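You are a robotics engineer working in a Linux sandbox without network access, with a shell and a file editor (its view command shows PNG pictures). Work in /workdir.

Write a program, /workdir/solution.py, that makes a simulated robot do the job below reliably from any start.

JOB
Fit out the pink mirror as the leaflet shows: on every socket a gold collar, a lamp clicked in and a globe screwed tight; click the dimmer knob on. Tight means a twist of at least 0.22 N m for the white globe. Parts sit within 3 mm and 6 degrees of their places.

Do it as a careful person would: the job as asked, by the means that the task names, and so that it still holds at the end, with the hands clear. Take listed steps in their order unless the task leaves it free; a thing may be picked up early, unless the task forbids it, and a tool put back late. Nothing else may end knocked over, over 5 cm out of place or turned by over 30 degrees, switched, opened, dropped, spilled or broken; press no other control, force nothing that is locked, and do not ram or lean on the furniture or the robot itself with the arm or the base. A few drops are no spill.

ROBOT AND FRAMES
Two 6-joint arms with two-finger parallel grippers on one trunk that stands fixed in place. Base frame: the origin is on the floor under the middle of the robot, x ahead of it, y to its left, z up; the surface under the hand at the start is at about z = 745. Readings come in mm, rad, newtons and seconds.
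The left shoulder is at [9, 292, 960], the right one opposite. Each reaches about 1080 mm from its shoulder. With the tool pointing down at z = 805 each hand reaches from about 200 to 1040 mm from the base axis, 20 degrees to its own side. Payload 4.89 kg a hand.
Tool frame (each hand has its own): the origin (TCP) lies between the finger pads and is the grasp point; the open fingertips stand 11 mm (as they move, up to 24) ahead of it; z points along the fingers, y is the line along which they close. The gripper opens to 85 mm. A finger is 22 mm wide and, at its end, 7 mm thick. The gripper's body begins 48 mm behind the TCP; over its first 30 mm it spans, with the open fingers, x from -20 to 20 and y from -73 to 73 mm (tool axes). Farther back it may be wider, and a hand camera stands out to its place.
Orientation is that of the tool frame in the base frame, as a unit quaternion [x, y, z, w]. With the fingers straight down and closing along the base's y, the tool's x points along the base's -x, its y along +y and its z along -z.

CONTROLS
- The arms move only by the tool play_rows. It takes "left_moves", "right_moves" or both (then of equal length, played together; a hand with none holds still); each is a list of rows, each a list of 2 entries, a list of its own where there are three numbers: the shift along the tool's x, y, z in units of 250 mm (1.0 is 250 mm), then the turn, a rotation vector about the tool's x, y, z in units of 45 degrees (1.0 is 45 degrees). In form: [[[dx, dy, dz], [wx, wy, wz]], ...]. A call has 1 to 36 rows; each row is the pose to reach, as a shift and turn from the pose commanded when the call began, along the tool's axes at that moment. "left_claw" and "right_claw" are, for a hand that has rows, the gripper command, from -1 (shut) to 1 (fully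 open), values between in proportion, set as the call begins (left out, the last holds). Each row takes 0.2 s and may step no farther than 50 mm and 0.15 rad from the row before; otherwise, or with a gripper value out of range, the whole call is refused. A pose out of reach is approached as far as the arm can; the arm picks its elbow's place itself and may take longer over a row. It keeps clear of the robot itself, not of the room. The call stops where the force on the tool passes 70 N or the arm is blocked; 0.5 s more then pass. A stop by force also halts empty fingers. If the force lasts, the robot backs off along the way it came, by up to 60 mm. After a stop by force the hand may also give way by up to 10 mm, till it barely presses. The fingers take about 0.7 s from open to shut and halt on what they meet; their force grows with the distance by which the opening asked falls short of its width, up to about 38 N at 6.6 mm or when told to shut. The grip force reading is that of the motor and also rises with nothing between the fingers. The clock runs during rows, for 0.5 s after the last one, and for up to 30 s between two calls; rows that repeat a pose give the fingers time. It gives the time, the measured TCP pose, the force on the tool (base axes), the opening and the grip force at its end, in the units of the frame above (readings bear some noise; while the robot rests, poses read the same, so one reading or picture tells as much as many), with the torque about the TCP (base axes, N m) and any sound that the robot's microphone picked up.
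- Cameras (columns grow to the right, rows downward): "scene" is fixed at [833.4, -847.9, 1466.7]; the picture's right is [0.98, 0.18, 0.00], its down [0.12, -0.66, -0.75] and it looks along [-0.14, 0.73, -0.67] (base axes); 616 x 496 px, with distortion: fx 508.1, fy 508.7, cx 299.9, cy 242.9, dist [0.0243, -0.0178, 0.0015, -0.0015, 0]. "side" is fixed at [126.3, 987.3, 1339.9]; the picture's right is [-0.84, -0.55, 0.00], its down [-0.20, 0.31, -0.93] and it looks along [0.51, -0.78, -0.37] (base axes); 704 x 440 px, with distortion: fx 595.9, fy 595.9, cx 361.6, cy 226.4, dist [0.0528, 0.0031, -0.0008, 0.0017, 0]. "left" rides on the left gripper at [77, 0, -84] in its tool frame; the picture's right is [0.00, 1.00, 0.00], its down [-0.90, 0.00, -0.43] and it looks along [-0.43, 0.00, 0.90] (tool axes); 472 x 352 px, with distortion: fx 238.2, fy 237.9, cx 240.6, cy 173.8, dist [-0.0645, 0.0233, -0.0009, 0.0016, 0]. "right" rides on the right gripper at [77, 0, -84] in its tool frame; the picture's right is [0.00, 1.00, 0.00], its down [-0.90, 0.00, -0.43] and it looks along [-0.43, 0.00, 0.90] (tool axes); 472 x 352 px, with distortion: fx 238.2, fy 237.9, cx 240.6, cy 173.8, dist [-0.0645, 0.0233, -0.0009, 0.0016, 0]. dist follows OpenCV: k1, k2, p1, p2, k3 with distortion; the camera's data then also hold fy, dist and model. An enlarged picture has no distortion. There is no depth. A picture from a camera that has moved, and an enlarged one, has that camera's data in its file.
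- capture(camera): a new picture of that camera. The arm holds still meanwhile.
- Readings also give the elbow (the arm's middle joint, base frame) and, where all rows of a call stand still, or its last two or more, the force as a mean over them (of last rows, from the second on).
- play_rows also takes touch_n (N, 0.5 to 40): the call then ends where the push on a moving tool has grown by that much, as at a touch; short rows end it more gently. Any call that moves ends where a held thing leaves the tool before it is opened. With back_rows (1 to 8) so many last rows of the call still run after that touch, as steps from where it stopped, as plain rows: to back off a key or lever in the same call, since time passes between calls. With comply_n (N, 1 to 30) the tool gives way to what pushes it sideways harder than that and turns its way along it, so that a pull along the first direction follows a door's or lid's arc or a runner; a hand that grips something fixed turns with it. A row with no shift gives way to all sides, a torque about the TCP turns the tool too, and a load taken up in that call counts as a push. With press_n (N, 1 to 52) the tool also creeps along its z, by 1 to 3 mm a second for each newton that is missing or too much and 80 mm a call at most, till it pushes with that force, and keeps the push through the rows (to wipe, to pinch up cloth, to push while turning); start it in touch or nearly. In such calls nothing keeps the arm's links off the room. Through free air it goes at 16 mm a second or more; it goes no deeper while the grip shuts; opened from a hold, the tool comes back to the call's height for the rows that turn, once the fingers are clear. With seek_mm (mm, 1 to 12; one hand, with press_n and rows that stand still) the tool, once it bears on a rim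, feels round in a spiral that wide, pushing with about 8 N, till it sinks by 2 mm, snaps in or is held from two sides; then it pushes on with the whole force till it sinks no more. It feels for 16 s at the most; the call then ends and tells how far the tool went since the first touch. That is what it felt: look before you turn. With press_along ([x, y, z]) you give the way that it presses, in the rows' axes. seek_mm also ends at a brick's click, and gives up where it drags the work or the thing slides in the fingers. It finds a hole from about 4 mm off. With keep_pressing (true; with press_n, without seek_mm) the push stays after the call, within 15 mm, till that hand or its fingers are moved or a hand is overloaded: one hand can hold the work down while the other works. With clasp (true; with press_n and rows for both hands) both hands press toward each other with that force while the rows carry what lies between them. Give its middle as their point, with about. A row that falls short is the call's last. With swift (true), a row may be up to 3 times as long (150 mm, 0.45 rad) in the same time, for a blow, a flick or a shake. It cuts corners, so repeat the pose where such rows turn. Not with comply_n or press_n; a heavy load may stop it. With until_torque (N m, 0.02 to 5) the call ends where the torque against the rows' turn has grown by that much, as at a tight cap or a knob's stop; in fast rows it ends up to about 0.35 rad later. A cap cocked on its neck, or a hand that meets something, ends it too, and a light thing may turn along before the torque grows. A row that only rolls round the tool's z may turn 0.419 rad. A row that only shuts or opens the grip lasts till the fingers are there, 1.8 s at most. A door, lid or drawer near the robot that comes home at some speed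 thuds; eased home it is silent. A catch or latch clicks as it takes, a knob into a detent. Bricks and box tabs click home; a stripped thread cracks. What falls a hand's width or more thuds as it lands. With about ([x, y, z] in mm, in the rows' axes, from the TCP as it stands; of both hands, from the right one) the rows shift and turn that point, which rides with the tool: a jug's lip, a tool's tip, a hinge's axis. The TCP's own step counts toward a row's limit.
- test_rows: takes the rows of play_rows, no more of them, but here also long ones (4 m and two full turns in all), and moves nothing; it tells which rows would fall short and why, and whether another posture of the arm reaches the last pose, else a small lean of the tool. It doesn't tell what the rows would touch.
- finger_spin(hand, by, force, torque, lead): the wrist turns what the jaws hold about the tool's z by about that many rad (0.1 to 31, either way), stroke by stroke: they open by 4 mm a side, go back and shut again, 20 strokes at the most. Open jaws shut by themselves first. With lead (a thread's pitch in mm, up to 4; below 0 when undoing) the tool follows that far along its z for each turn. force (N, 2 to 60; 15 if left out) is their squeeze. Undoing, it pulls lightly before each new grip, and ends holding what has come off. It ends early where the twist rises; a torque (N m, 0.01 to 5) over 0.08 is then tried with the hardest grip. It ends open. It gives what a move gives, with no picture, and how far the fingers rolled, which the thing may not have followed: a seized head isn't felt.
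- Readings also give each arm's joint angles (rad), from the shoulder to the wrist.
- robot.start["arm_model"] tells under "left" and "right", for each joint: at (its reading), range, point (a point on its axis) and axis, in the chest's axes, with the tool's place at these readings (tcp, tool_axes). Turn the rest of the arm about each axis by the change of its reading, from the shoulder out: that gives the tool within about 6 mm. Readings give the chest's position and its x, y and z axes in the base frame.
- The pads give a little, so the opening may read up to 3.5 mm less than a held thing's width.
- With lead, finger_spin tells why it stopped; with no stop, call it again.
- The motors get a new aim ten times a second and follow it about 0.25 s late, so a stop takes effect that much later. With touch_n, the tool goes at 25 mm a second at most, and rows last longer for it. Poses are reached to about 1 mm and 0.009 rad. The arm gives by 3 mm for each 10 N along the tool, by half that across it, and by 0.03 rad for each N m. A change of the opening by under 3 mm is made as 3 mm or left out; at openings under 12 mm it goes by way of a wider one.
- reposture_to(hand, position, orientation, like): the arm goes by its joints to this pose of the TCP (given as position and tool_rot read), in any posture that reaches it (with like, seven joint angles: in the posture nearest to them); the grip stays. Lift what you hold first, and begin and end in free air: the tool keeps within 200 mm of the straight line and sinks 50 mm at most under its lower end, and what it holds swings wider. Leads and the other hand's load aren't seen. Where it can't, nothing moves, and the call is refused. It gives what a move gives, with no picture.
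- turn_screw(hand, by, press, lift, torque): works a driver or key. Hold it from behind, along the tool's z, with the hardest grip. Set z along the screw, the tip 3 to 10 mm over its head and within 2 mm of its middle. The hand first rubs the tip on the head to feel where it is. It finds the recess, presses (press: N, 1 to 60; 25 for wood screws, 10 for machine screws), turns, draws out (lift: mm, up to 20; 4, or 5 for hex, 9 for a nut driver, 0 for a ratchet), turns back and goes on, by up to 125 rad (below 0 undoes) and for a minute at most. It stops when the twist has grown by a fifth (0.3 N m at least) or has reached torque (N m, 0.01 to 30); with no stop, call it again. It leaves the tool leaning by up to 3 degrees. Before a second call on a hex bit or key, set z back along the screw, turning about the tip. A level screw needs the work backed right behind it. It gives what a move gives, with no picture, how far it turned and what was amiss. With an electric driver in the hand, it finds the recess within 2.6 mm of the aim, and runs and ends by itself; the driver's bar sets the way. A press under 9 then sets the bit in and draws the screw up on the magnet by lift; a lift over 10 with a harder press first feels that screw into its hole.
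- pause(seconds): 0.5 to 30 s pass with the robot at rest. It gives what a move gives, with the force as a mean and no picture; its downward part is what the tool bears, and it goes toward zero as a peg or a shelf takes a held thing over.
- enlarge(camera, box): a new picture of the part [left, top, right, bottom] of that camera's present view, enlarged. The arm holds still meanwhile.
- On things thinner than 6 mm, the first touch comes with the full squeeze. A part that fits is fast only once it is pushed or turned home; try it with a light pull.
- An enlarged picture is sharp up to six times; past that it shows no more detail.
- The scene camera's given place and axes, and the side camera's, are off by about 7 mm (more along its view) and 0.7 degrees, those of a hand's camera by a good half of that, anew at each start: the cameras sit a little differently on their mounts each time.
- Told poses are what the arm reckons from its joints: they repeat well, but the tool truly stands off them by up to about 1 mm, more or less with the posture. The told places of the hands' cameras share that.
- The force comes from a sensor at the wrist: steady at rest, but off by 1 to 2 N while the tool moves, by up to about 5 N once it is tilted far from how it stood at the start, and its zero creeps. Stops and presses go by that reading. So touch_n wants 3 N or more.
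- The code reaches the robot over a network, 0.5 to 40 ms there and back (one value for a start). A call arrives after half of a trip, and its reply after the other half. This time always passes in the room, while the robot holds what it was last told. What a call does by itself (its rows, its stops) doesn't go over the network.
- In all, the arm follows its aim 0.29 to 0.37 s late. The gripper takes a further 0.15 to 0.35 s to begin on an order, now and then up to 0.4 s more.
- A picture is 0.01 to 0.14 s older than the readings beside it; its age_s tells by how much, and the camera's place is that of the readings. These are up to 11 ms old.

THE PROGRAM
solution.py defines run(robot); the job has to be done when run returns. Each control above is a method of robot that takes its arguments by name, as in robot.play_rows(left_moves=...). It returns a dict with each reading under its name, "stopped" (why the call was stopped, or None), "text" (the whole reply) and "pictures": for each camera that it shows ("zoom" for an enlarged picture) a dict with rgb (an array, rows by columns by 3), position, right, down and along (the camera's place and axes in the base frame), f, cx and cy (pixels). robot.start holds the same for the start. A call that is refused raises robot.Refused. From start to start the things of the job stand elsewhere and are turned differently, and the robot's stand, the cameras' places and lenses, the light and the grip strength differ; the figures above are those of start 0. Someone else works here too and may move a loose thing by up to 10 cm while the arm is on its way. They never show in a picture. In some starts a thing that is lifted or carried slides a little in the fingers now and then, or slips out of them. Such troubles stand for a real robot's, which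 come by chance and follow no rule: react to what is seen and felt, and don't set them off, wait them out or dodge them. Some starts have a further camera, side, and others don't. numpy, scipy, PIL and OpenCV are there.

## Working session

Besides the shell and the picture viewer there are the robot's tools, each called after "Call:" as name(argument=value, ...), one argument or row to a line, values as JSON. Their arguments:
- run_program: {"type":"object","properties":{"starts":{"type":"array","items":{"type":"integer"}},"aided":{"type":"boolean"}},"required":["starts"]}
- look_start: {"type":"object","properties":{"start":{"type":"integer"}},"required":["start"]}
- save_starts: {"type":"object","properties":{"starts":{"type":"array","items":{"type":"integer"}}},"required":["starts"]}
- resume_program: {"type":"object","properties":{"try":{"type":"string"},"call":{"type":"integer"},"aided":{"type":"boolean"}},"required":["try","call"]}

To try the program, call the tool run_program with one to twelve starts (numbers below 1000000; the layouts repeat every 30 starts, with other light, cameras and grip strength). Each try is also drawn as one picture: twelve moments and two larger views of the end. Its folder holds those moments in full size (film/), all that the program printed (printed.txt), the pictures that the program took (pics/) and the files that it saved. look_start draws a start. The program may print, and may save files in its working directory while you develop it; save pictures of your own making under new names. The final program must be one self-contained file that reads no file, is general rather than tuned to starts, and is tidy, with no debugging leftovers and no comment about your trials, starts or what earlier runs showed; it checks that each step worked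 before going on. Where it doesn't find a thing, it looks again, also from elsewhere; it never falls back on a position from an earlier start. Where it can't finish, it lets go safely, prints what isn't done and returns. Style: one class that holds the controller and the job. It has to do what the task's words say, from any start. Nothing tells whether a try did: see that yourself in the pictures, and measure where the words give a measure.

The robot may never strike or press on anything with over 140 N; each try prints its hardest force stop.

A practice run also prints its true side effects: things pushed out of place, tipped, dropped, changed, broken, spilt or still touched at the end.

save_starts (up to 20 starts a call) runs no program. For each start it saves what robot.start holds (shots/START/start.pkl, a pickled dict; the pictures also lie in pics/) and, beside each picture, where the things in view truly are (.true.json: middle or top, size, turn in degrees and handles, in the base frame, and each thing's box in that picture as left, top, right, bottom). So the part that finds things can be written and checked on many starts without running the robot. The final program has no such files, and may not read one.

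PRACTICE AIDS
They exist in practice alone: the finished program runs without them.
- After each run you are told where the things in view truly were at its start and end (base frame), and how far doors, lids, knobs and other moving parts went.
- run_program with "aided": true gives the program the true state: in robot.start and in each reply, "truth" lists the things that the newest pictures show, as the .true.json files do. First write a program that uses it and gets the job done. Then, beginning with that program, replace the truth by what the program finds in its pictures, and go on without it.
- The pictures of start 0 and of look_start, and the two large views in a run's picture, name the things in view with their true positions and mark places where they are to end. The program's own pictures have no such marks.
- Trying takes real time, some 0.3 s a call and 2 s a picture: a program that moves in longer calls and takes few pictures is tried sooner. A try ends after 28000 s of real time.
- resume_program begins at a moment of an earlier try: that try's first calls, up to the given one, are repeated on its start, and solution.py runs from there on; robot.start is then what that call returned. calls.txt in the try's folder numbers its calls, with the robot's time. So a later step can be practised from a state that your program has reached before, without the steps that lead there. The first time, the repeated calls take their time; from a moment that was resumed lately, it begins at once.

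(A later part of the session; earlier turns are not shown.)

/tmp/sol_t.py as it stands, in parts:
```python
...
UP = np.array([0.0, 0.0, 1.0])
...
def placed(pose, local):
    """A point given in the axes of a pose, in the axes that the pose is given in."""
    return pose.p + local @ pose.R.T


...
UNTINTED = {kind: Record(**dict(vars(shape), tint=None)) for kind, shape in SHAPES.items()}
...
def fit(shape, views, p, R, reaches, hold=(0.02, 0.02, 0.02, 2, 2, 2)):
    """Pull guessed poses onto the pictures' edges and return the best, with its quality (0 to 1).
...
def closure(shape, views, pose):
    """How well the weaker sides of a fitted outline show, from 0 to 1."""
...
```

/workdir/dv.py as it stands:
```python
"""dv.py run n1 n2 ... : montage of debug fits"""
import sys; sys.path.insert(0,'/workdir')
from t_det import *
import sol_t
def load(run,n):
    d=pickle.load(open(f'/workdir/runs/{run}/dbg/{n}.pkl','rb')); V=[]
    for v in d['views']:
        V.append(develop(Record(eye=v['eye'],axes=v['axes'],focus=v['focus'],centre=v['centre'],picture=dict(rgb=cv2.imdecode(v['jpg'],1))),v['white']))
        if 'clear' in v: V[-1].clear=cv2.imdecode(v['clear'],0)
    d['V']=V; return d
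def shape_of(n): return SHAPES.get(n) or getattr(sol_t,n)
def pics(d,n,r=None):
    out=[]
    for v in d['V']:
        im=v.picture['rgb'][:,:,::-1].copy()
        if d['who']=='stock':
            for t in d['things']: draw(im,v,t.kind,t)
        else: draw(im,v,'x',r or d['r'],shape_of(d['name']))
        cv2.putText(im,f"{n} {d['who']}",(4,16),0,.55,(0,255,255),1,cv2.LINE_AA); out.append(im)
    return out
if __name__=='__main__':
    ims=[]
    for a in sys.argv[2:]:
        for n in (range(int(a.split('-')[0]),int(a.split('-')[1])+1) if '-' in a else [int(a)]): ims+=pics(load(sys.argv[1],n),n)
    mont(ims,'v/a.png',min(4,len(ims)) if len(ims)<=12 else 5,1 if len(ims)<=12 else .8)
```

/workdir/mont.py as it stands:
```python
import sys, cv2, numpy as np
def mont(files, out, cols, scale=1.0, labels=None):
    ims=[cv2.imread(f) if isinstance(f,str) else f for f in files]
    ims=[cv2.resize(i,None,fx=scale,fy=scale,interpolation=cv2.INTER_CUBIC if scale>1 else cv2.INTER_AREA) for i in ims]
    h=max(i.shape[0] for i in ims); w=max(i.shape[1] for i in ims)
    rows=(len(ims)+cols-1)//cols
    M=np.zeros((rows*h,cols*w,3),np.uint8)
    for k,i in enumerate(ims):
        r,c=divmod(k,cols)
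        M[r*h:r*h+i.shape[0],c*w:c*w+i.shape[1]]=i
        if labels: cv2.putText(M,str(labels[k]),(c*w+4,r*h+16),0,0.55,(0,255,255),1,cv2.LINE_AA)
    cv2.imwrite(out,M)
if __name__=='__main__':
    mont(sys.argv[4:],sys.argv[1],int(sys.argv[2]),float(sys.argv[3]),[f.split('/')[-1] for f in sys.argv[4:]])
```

```bash
cd /workdir; cat t_det.py | head -60; cat t_all.py t_show.py; grep -h 'FIT.* pick ' runs/015_start33/log.txt runs/016_start36/log.txt | head -90
```

```text
import sys,pickle,time,os; sys.path.insert(0,'/workdir')
os.system('python3 /workdir/build.py dev && cp /workdir/solution.py /tmp/sol_t.py') if 0 else None
src=''.join(open(f'/workdir/src/{p}.py').read() for p in ('a_head','b_job','b_work'))
open('/tmp/sol_t.py','w').write(src); sys.path.insert(0,'/tmp')
from sol_t import *
from mont import mont
from tr import truth
np.set_printoptions(precision=1,suppress=True,linewidth=200)
COL=dict(collar=(0,0,255),lamp=(255,0,255),globe=(0,0,255),knob=(0,255,0),holder=(255,255,0))
def draw(im,v,kind,t,shape=None):
    L,_,s=outline(shape or SHAPES[kind],(t.R.T@(v.eye-t.p))[None])[:3]
    for u in project(v,L[s>0]@t.R.T+t.p): cv2.circle(im,tuple((u*16).astype(int)),10,COL.get(kind,(0,0,255)),-1,cv2.LINE_AA,4)
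    u=project(v,t.p).astype(int); cv2.putText(im,'%d'%(t.quality*100),tuple(u+[8,-8]),0,.55,(0,255,255),1,cv2.LINE_AA)
def job(D):
    j=MirrorFitter(Record(start=D['start']))
    for k in('arms','level','mat','mirror'): setattr(j,k,D[k])
    return j
def views(j,r): return [develop(place_camera(p,j.arms[r['hand']].mount),j.arms[r['hand']].white) for p in r['pics']]
if __name__=='__main__':
    D=pickle.load(open(f'runs/{sys.argv[1]}/data.pkl','rb')); j=job(D); ims=[]
    a,b=map(int,sys.argv[2:4])
    for r in D['rec'][a:b]:
        V=views(j,r); j.things=[]; t0=time.time(); j.take_stock(V,r['centre'],r['half']); im=V[0].picture['rgb'][:,:,::-1].copy(); print('%.1f'%(time.time()-t0),end=' ')
        for t in j.things: draw(im,V[0],t.kind,t)
        ims.append(im)
    mont(ims,'v/a.png',4,1)
"""replay all stock records of runs; list finds clustered"""
import sys,glob; sys.path.insert(0,'/workdir')
from dv import *
def recs(run):
    if os.path.exists(f'runs/{run}/data.pkl'):
        D=pickle.load(open(f'runs/{run}/data.pkl','rb')); j=job(D)
        for n,r in enumerate(D['rec']): yield n,j,views(j,r),r['centre'],r['half']
    else:
        j=MirrorFitter(Record(start=pickle.load(open('shots/0/start.pkl','rb'))))
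        for n in sorted(int(os.path.basename(f)[:-4]) for f in glob.glob(f'runs/{run}/dbg/*.pkl')):
            if pickle.load(open(f'runs/{run}/dbg/{n}.pkl','rb'))['who']!='stock': continue
            d=load(run,n)
            for k in('level','mat','mirror','fitted'): setattr(j,k,d[k])
            yield n,j,d['V'],d['centre'],d['half']
if __name__=='__main__':
  out=[]
  for run in sys.argv[1:]:
    t0=time.time(); c=0
    for n,j,V,centre,half in recs(run):
        j.things=[]; j.take_stock(V,centre,half); c+=1
        for t in j.things:
            v=max(V,key=lambda v:shows(v,t.core+circle(20,0,6)).sum()); im=v.picture['rgb'][:,:,::-1].copy(); draw(im,v,t.kind,t); u=project(v,t.core).astype(int); h=int(40*v.focus/np.linalg.norm(v.eye-t.core))
            crop=cv2.resize(np.pad(im,((h,h),(h,h),(0,0)))[u[1]:u[1]+2*h,u[0]:u[0]+2*h],(110,110),interpolation=cv2.INTER_CUBIC)
            out.append((t.kind,len(V),t.quality,t.closure,run,n,t.core,np.degrees(angle(t.R[:,2],UP)),crop))
    print(run,c,(time.time()-t0)/c)
  pickle.dump(out,open('/tmp/all.pkl','wb'))
import pickle,sys,cv2,numpy as np
from mont import mont
out=pickle.load(open('/tmp/all.pkl','rb')); ims=[]
for kind in sys.argv[2:]:
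    L=sorted([o for o in out if o[0]==kind],key=lambda o:o[3]); print(kind,len(L),np.percentile([o[3] for o in L],[10,50,90]).round(2))
    L=L[:int(sys.argv[1])]
    for o in L:
        im=o[8].copy(); cv2.putText(im,'%d q%d c%d'%(o[1],o[2]*100,o[3]*100),(2,12),0,.42,(0,255,0),1,cv2.LINE_AA); cv2.putText(im,'%s.%d t%d'%(o[4][1:3],o[5],o[7]),(2,106),0,.4,(0,255,0),1,cv2.LINE_AA); ims.append(im)
    while len(ims)%16: ims.append(np.zeros((110,110,3),np.uint8))
mont(ims,'v/a.png',16,1)
  FIT14 pick collar q0.78 d[ 0.4  0.3 -0. ] tilt0.1
  FIT19 pick collar q0.62 d[-0.4  0.1 -0. ] tilt0.2
  FIT24 pick collar q0.69 d[-0.1  0.1 -0. ] tilt0.3
  FIT29 pick collar q0.55 d[ 0.6 -0.6  0. ] tilt0.3
  FIT34 pick collar q0.68 d[-0.4  0.1 -0. ] tilt0.1
  FIT39 pick collar q0.67 d[-0.1  0.3  0. ] tilt0.1
  FIT44 pick lamp q0.67 d[-0.4  0.  -0. ] tilt0.1
  FIT50 pick lamp q0.60 d[0.6 2.2 0. ] tilt0.6
  FIT52 pick lamp q0.51 d[ 0.6  0.3 -0. ] tilt0.2
  FIT59 pick lamp q0.10 d[-0.   0.1  0. ] tilt0.7
  FIT63 pick lamp q0.09 d[-0.1  0.3 -0. ] tilt0.2
  FIT65 pick lamp q0.63 d[-0.1  0.1 -0. ] tilt0.0
  FIT67 pick lamp q0.17 d[-0.9  0.4  0. ] tilt1.0
  FIT69 pick lamp q0.09 d[-1.3 -2.9  0. ] tilt0.5
  FIT71 pick lamp q0.60 d[0.3 0.4 0. ] tilt1.8
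  FIT73 pick lamp q0.53 d[0.1 0.3 0. ] tilt0.5
  FIT80 pick lamp q0.12 d[-0.1  1.9 -0. ] tilt1.1
  FIT82 pick lamp q0.08 d[ 0.5 -0.  -0. ] tilt0.2
  FIT84 pick lamp q0.18 d[-0.   0.8  0. ] tilt0.4
  FIT86 pick lamp q0.14 d[-0.4  0.3  0. ] tilt0.5
  FIT88 pick lamp q0.12 d[-0.   0.4  0. ] tilt0.2
  FIT117 pick lamp q0.10 d[-0.2 -0.4 -0. ] tilt0.1
  FIT122 pick lamp q0.09 d[ 2.5 -0.5 -0. ] tilt0.2
  FIT124 pick lamp q0.14 d[-0.8  0.4  0. ] tilt1.3
  FIT126 pick lamp q0.10 d[ 0.1  0.  -0. ] tilt0.3
  FIT128 pick lamp q0.30 d[-0.2  0.1  0. ] tilt0.4
  FIT135 pick lamp q0.13 d[-0.9  0.6 -0. ] tilt0.1
  FIT137 pick lamp q0.19 d[-0.5  0.8  0. ] tilt0.4
  FIT156 pick lamp q0.20 d[0.  0.1 0. ] tilt1.5
  FIT14 pick collar q0.71 d[-0.2 -0.  -0. ] tilt0.0
  FIT19 pick collar q0.63 d[-0.3  0.1 -0. ] tilt0.2
  FIT24 pick collar q0.69 d[-0.3  0.2 -0. ] tilt0.0
  FIT29 pick collar q0.75 d[-0.3  0.3 -0. ] tilt0.1
  FIT34 pick collar q0.75 d[ 0.   0.1 -0. ] tilt0.2
  FIT36 pick collar q0.73 d[ 0.9 -0.1 -0. ] tilt0.2
  FIT41 pick collar q0.61 d[-0.3  0.1 -0. ] tilt0.2
  FIT46 pick lamp q0.53 d[0.9 0.2 0. ] tilt0.4
  FIT53 pick lamp q0.39 d[ 0.2  0.  -0. ] tilt0.2
  FIT60 pick lamp q0.58 d[-1.3  0.7  0. ] tilt0.2
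  FIT67 pick lamp q0.54 d[-0.6  0.7  0. ] tilt0.1
  FIT74 pick lamp q0.65 d[-0.  -0.6  0. ] tilt0.0
  FIT76 pick lamp q0.49 d[0.1 0.1 0. ] tilt0.0
  FIT83 pick lamp q0.63 d[-1.1  0.4 -0. ] tilt0.5
  FIT85 pick lamp q0.20 d[ 0.9  1.5 -0. ] tilt0.7
  FIT87 pick lamp q0.14 d[-1.5  1.1 -0. ] tilt0.6
  FIT89 pick lamp q0.14 d[-1.   1.3 -0. ] tilt0.5
  FIT92 pick lamp q0.19 d[-0.   0.6 -0. ] tilt1.0
  FIT94 pick lamp q0.13 d[-1.   1.5 -0. ] tilt0.4
  FIT96 pick lamp q0.19 d[ 0.9 -1.1 -0. ] tilt2.4
```

```bash
cd /workdir; cat > t_pick.py <<'E'
import sys,glob,re; sys.path.insert(0,'/workdir')
from dv import *
ims=[]
for run in sys.argv[1:]:
    for l in open(f'runs/{run}/log.txt'):
        m=re.match(r'  FIT(\d+) pick (\w+)',l)
        if not m or m[2]=='collar': continue
        d=load(run,m[1]); k=m[2]; sh=UNTINTED[k]
        r=fit(sh,d['V'],d['p'],d['R'],d['reaches'],*d['hold']); p0=d['p'].mean(0)
        g=Record(p=p0,R=d['R'][0])
        # control: displaced guesses
        ctl=[fit(sh,d['V'],d['p']+s,d['R'],d['reaches'],*d['hold']) for s in ([22,0,0],[-22,0,0],[0,22,0],[0,-22,0])]
        print(run,m[1],'old %.2f new %.2f c%.2f'%(d['r'].quality,r.quality,closure(sh,d['V'],r)),placed(r,UP*sh.core)-placed(g,UP*sh.core),'ctl',' '.join('%.2f/%.2f'%(c.quality,closure(sh,d['V'],c)) for c in ctl))
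        ims+=pics(d,m[1],r)
mont(ims[:20],'v/a.png',5,.8)
E
python3 t_pick.py 015_start33 016_start36
```

```text
015_start33 44 old 0.67 new 0.66 c0.86 [-0.4 -0.  -0. ] ctl 0.04/0.02 0.10/0.06 0.21/0.11 0.10/0.02
015_start33 50 old 0.60 new 0.59 c0.75 [ 0.7  2.  -0. ] ctl 0.13/0.06 0.08/0.04 0.14/0.05 0.19/0.21
015_start33 52 old 0.51 new 0.59 c0.84 [0.6 0.4 0. ] ctl 0.10/0.04 0.17/0.01 0.18/0.03 0.17/0.03
015_start33 59 old 0.10 new 0.46 c0.79 [ 0.5 -0.5 -0. ] ctl 0.04/0.03 0.04/0.00 0.13/0.05 0.09/0.02
015_start33 63 old 0.09 new 0.47 c0.81 [-0.1  0.3 -0. ] ctl 0.04/0.03 0.03/0.00 0.16/0.10 0.11/0.02
015_start33 65 old 0.63 new 0.64 c0.79 [-0.1  0.1 -0. ] ctl 0.12/0.01 0.05/0.03 0.13/0.06 0.12/0.03
015_start33 67 old 0.17 new 0.49 c0.81 [-0.3 -0.4  0.1] ctl 0.04/0.03 0.03/0.01 0.13/0.05 0.17/0.01
015_start33 69 old 0.09 new 0.33 c0.63 [ 0.8  0.1 -0. ] ctl 0.25/0.03 0.02/0.01 0.14/0.04 0.04/0.02
015_start33 71 old 0.60 new 0.58 c0.80 [-0.3  0.4 -0. ] ctl 0.19/0.07 0.06/0.03 0.13/0.05 0.19/0.38
015_start33 73 old 0.53 new 0.61 c0.88 [-0.   0.4 -0. ] ctl 0.17/0.01 0.13/0.04 0.21/0.01 0.10/0.02
015_start33 80 old 0.12 new 0.52 c0.83 [0.6 1.2 0. ] ctl 0.04/0.03 0.03/0.00 0.14/0.07 0.11/0.03
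015_start33 82 old 0.08 new 0.42 c0.77 [ 0.5 -0.1  0. ] ctl 0.04/0.03 0.03/0.00 0.16/0.10 0.12/0.02
015_start33 84 old 0.18 new 0.56 c0.84 [ 0.1  0.8 -0. ] ctl 0.17/0.01 0.04/0.01 0.08/0.03 0.15/0.08
015_start33 86 old 0.14 new 0.72 c0.86 [-0.5  0.3  0. ] ctl 0.21/0.01 0.03/0.01 0.09/0.03 0.14/0.06
015_start33 88 old 0.12 new 0.60 c0.87 [ 0.   0.3 -0.1] ctl 0.16/0.01 0.04/0.01 0.09/0.02 0.17/0.13
015_start33 117 old 0.10 new 0.50 c0.83 [-0.1 -0.4  0. ] ctl 0.03/0.02 0.02/0.01 0.13/0.05 0.14/0.02
015_start33 122 old 0.09 new 0.49 c0.77 [ 0.4  0.1 -0. ] ctl 0.14/0.02 0.03/0.01 0.13/0.05 0.14/0.01
015_start33 124 old 0.14 new 0.49 c0.62 [-0.3 -0.  -0. ] ctl 0.03/0.03 0.09/0.02 0.15/0.07 0.18/0.03
015_start33 126 old 0.10 new 0.52 c0.77 [ 0.2 -0.  -0. ] ctl 0.05/0.04 0.02/0.01 0.11/0.03 0.16/0.03
015_start33 128 old 0.30 new 0.56 c0.86 [-0.   0.1 -0. ] ctl 0.16/0.00 0.02/0.00 0.07/0.04 0.17/0.12
015_start33 135 old 0.13 new 0.54 c0.82 [-0.1 -0.4 -0. ] ctl 0.05/0.04 0.08/0.03 0.14/0.06 0.13/0.02
015_start33 137 old 0.19 new 0.44 c0.79 [ 0.2  0.  -0. ] ctl 0.04/0.02 0.05/0.00 0.15/0.16 0.12/0.01
015_start33 156 old 0.20 new 0.46 c0.76 [ 0.3 -0.2  0. ] ctl 0.13/0.03 0.03/0.01 0.14/0.06 0.15/0.00
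016_start36 46 old 0.53 new 0.61 c0.92 [0.9 0.1 0. ] ctl 0.13/0.12 0.10/0.02 0.15/0.03 0.04/0.00
016_start36 53 old 0.39 new 0.72 c0.94 [ 0.2  0.  -0.1] ctl 0.04/0.01 0.10/0.11 0.13/0.00 0.08/0.01
016_start36 60 old 0.58 new 0.68 c0.96 [-1.3  0.8  0.1] ctl 0.10/0.04 0.23/0.03 0.22/0.01 0.03/0.04
016_start36 67 old 0.54 new 0.63 c0.93 [-0.6  0.7  0. ] ctl 0.12/0.04 0.04/0.00 0.13/0.04 0.08/0.06
016_start36 74 old 0.65 new 0.76 c0.89 [-0.  -0.6 -0. ] ctl 0.10/0.07 0.15/0.20 0.11/0.01 0.10/0.06
016_start36 76 old 0.49 new 0.56 c0.89 [0.1 0.1 0. ] ctl 0.11/0.01 0.13/0.05 0.19/0.03 0.12/0.03
016_start36 83 old 0.63 new 0.63 c0.82 [-1.2  0.5  0. ] ctl 0.12/0.01 0.13/0.06 0.14/0.02 0.22/0.11
016_start36 85 old 0.20 new 0.35 c0.73 [ 2.2  1.8 -0. ] ctl 0.15/0.07 0.15/0.02 0.10/0.02 0.15/0.01
016_start36 87 old 0.14 new 0.49 c0.85 [-0.3 -0.2  0. ] ctl 0.17/0.03 0.14/0.03 0.14/0.03 0.24/0.00
016_start36 89 old 0.14 new 0.45 c0.82 [-0.1  0.1  0. ] ctl 0.16/0.05 0.13/0.01 0.13/0.06 0.27/0.00
016_start36 92 old 0.19 new 0.47 c0.82 [ 1.   0.2 -0.1] ctl 0.16/0.07 0.17/0.02 0.11/0.04 0.18/0.02
016_start36 94 old 0.13 new 0.46 c0.83 [ 0.1 -0.   0. ] ctl 0.17/0.06 0.13/0.02 0.15/0.06 0.20/0.01
016_start36 96 old 0.19 new 0.39 c0.65 [ 0.4 -0.7 -0. ] ctl 0.17/0.02 0.04/0.00 0.17/0.07 0.14/0.00
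```

View /workdir/v/a.png

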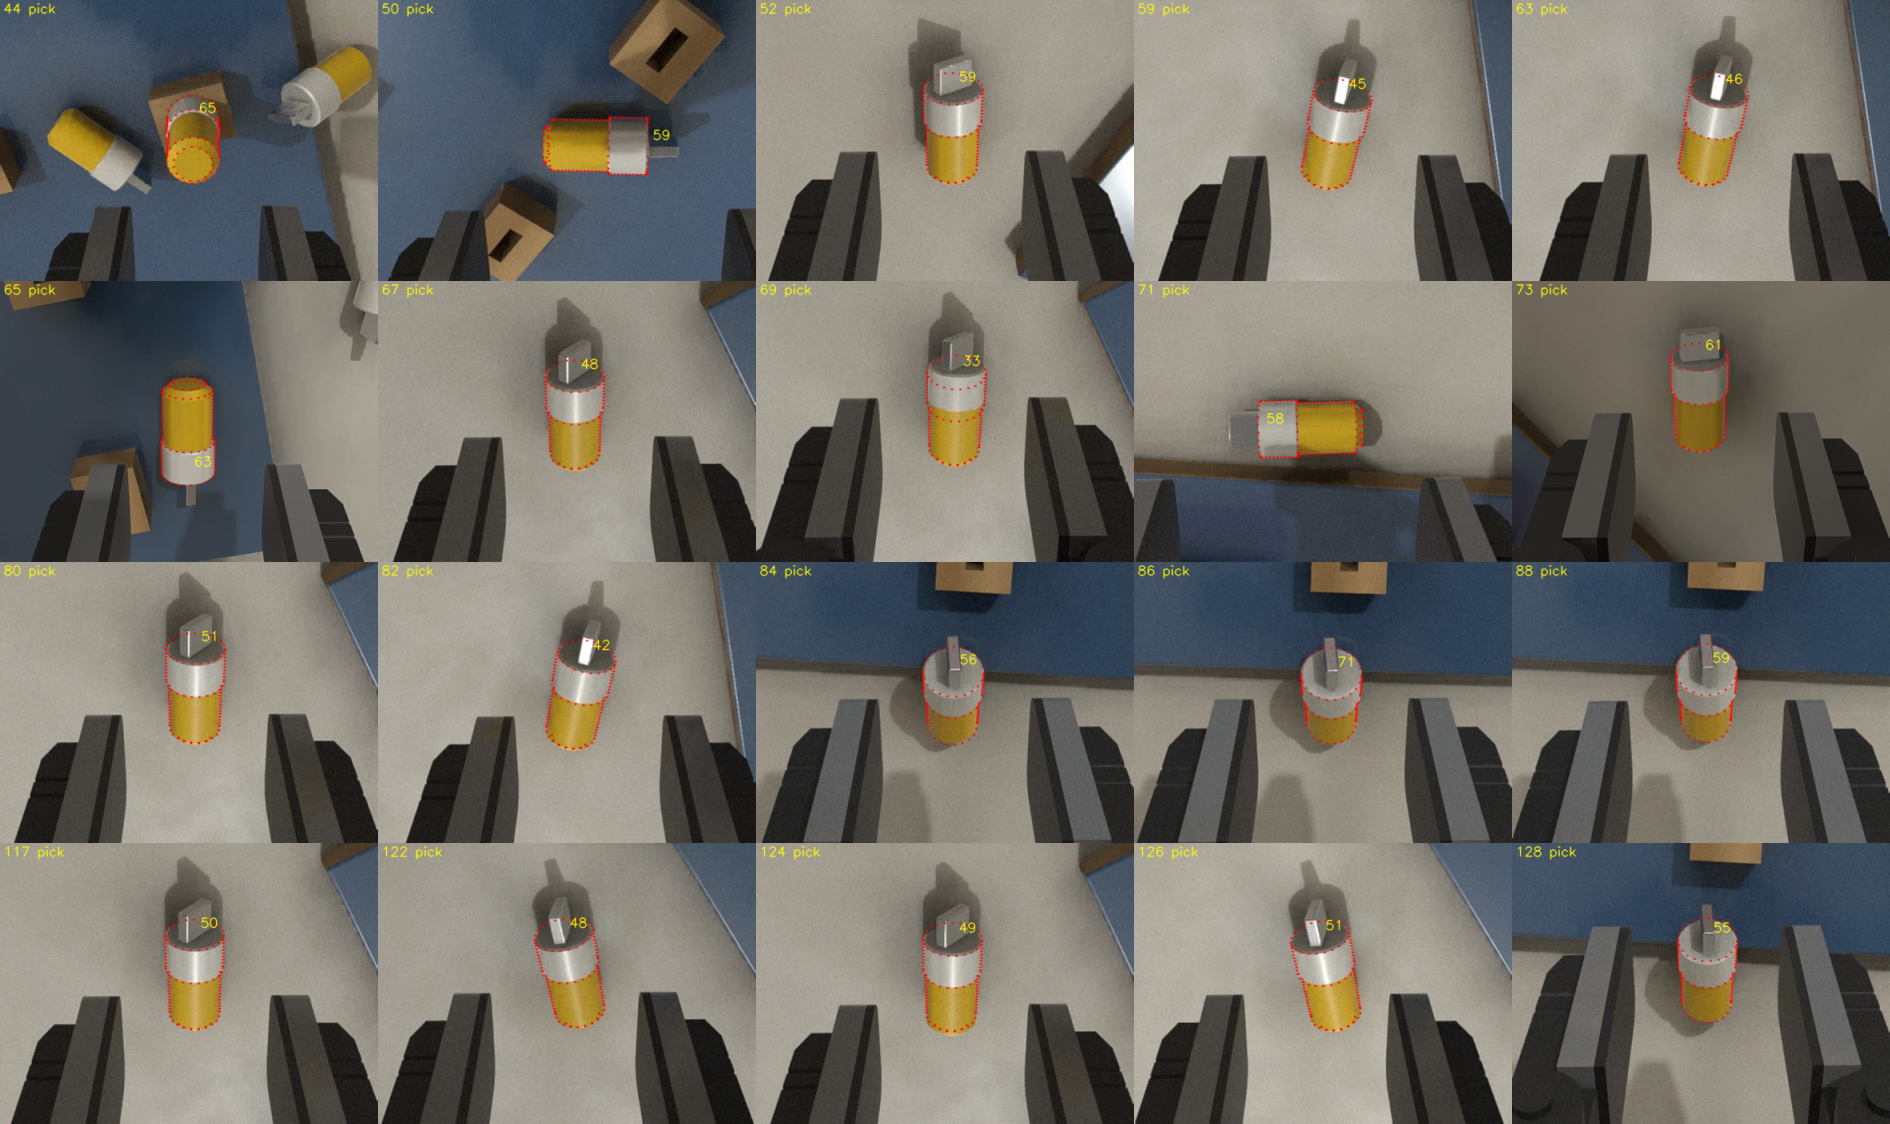

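```bash
cd /workdir; grep -h 'STOCK' runs/015_start33/log.txt | sed 's/  */ /g' | cut -c1-330 | sed -n 20,90p
```

```text
 STOCK49 h[562 304 764] 0 q0.78; h[624 232 764] 0 q0.77; h[624 304 764] 0 q0.72; l[623 269 761] 93 q0.65; l[536 282 761] 94 q0.62
 STOCK51 l[543 380 751] 94 q0.55; h[563 306 764] 0 q0.52
 STOCK58 h[562 306 764] 0 q0.57; l[536 284 760] 94 q0.51; l[473 251 750] 94 q0.43
 STOCK60 h[625 234 764] 0 q0.66; h[563 234 764] 0 q0.64; h[563 162 764] 0 q0.63; l[499 112 751] 93 q0.62; l[473 250 751] 93 q0.56; h[563 306 764] 0 q0.56; h[625 306 764] 0 q0.56; l[536 283 761] 93 q0.53; h[625 162 764] 0 q0.53
 STOCK61 h[625 234 764] 0 q0.68; l[499 112 752] 93 q0.65; h[563 234 764] 0 q0.64; h[564 162 764] 0 q0.61; l[473 250 752] 93 q0.60; l[536 283 761] 93 q0.57; h[625 306 764] 0 q0.57; h[625 162 764] 0 q0.55; h[563 305 764] 0 q0.49; l[628 354 752] 93 q0.32
 STOCK62 l[534 283 764] 85 q0.52; l[473 251 751] 93 q0.43
 STOCK64 h[562 233 764] 0 q0.76; h[562 304 764] 0 q0.76; h[624 233 764] 0 q0.72; l[536 283 760] 94 q0.61
 STOCK66 l[471 324 750] 95 q0.53; l[474 250 749] 94 q0.51
 STOCK68 l[473 251 752] 93 q0.47; l[470 324 753] 106 q0.46
 STOCK70 h[562 162 764] 0 q0.57; l[498 113 751] 89 q0.53
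 STOCK72 l[472 101 752] 92 q0.62
 STOCK79 l[473 251 753] 91 q0.50; l[470 323 752] 94 q0.47; h[561 237 764] 0 q0.33
 STOCK81 l[470 324 751] 95 q0.55; l[473 251 751] 95 q0.48
 STOCK83 h[563 305 764] 0 q0.58; h[625 306 764] 0 q0.54; l[628 351 754] 126 q0.48
 STOCK85 l[628 351 753] 129 q0.41; h[626 305 764] 0 q0.41
 STOCK87 h[626 235 764] 0 q0.53; h[625 306 764] 0 q0.51; l[628 351 754] 127 q0.50; h[563 306 764] 0 q0.42
 STOCK89 l[ 750 -171 791] 93 q0.45
 STOCK90 g[ 674 -240 785] 0 q0.92; g[ 748 -360 776] 82 q0.88; g[ 679 -371 776] 82 q0.88; g[ 759 -241 785] 0 q0.81; g[ 816 -339 776] 82 q0.78; k[ 578 -390 762] 0 q0.69
 STOCK91 h[563 234 764] 0 q0.73; h[625 234 764] 0 q0.66; h[625 162 764] 0 q0.59; h[564 162 764] 0 q0.51; l[743 56 791] 93 q0.50
 STOCK92 k[ 579 -389 762] 0 q0.74
 STOCK93 h[563 234 764] 0 q0.74; h[625 235 764] 0 q0.70; h[562 306 764] 0 q0.65; h[624 307 764] 0 q0.64; l[473 251 752] 93 q0.64; h[563 163 764] 0 q0.54; h[625 163 764] 0 q0.52
 STOCK94 g[ 749 -359 776] 82 q0.82; g[ 817 -338 776] 82 q0.76
 STOCK95 
 STOCK96 g[ 751 -480 767] 82 q0.69
 STOCK97 h[626 306 764] 0 q0.76; l[628 354 752] 93 q0.49
 STOCK98 
 STOCK99 h[564 306 764] 0 q0.65; l[472 323 752] 93 q0.57; l[475 251 751] 93 q0.49
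 STOCK100 
 STOCK101 
 STOCK102 
 STOCK103 h[624 160 764] 0 q0.75; l[662 97 784] 0 q0.47
 STOCK104 g[ 674 -240 785] 0 q0.93; g[ 759 -241 785] 0 q0.81; g[ 816 -339 776] 82 q0.68; l[ 750 -147 791] 93 q0.50
 STOCK105 h[563 161 764] 0 q0.75; h[624 305 764] 0 q0.69; h[625 233 764] 0 q0.69; h[625 161 764] 0 q0.64
 STOCK106 g[ 759 -241 785] 0 q0.92; g[ 816 -339 776] 82 q0.72
 STOCK107 
 STOCK108 
 STOCK109 h[563 162 764] 0 q0.64; h[624 235 764] 0 q0.64; h[625 163 764] 0 q0.62; h[562 234 764] 0 q0.61; l[473 251 751] 93 q0.58
 STOCK110 g[ 748 -360 777] 82 q0.75; g[ 680 -373 777] 82 q0.74; g[ 751 -480 767] 82 q0.71; k[ 581 -386 763] 28 q0.57
 STOCK111 h[564 306 764] 0 q0.76; h[626 306 764] 0 q0.64; l[628 355 752] 93 q0.44
 STOCK112 g[ 751 -480 767] 82 q0.85; g[ 749 -361 776] 82 q0.77; g[ 817 -339 776] 82 q0.77
 STOCK113 
 STOCK114 k[ 579 -389 762] 0 q0.67
 STOCK115 h[564 235 764] 0 q0.68; h[563 307 764] 0 q0.63; l[471 323 752] 93 q0.57; l[475 251 751] 93 q0.52
 STOCK116 l[474 250 751] 92 q0.51; l[471 323 750] 93 q0.50
 STOCK118 l[661 117 761] 93 q0.42
 STOCK119 l[737 125 761] 93 q0.46; l[645 103 784] 0 q0.45
 STOCK120 
 STOCK121 h[562 306 764] 0 q0.61; l[473 251 751] 94 q0.50; l[470 324 751] 94 q0.49
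 STOCK123 l[474 250 750] 91 q0.54; l[471 324 749] 97 q0.54
 STOCK125 l[470 324 751] 95 q0.55; l[473 251 751] 94 q0.49
 STOCK127 h[563 306 764] 0 q0.64; h[625 306 764] 0 q0.60; l[628 351 754] 126 q0.51
 STOCK134 l[474 251 751] 94 q0.58; l[470 323 750] 94 q0.55
 STOCK136 l[473 251 751] 94 q0.46; l[470 323 752] 92 q0.45
 STOCK138 h[625 162 764] 0 q0.58
 STOCK139 l[ 749 -171 791] 93 q0.49; l[753 87 791] 93 q0.43
 STOCK140 g[ 759 -240 785] 0 q0.90
 STOCK141 
 STOCK142 h[624 159 764] 0 q0.74
 STOCK143 g[ 674 -241 785] 0 q0.91; g[ 760 -241 785] 0 q0.79; g[ 817 -339 776] 82 q0.68
 STOCK144 h[563 161 764] 0 q0.71; h[624 305 764] 0 q0.67; h[625 234 764] 0 q0.64; h[625 161 764] 0 q0.61
 STOCK145 g[ 759 -240 785] 0 q0.90; g[ 816 -339 776] 82 q0.74
 STOCK146 
 STOCK147 
 STOCK148 h[624 234 764] 0 q0.67; h[563 162 764] 0 q0.64; h[624 163 764] 0 q0.59; h[562 234 764] 0 q0.58; l[472 250 751] 93 q0.58
 STOCK149 g[ 679 -373 777] 82 q0.72; g[ 748 -361 777] 82 q0.72; g[ 750 -480 767] 82 q0.71; k[ 580 -386 763] 28 q0.55
 STOCK150 h[564 306 764] 0 q0.74; h[626 306 764] 0 q0.65; h[626 239 764] 0 q0.56
 STOCK151 g[ 751 -480 767] 82 q0.83; g[ 749 -361 776] 82 q0.77; g[ 817 -340 776] 82 q0.76
 STOCK152 
 STOCK153 k[ 579 -389 762] 0 q0.70
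 STOCK154 h[564 235 764] 0 q0.63; h[563 307 764] 0 q0.60; l[471 324 752] 93 q0.55; l[475 251 751] 93 q0.53
 STOCK155 l[471 324 750] 96 q0.48; l[474 251 751] 95 q0.46
```

```bash
cd /workdir; cat > t_tint.py <<'E'
import sys; sys.path.insert(0,'/workdir')
from dv import *
ims=[]
for a in sys.argv[1:]:
    run,n=a.split(':'); d=load(run,n)
    for v in d['V']:
        im=v.picture['rgb'][:,:,::-1].copy(); ims.append(im.copy()); im[v.tints['yellow']>0]=(255,0,255); ims.append(im)
mont(ims,'v/a.png',4,1)
E
python3 t_tint.py 015_start33:49 015_start33:93 015_start33:97 015_start33:63 016_start36:87
```

```text
(no output)
```

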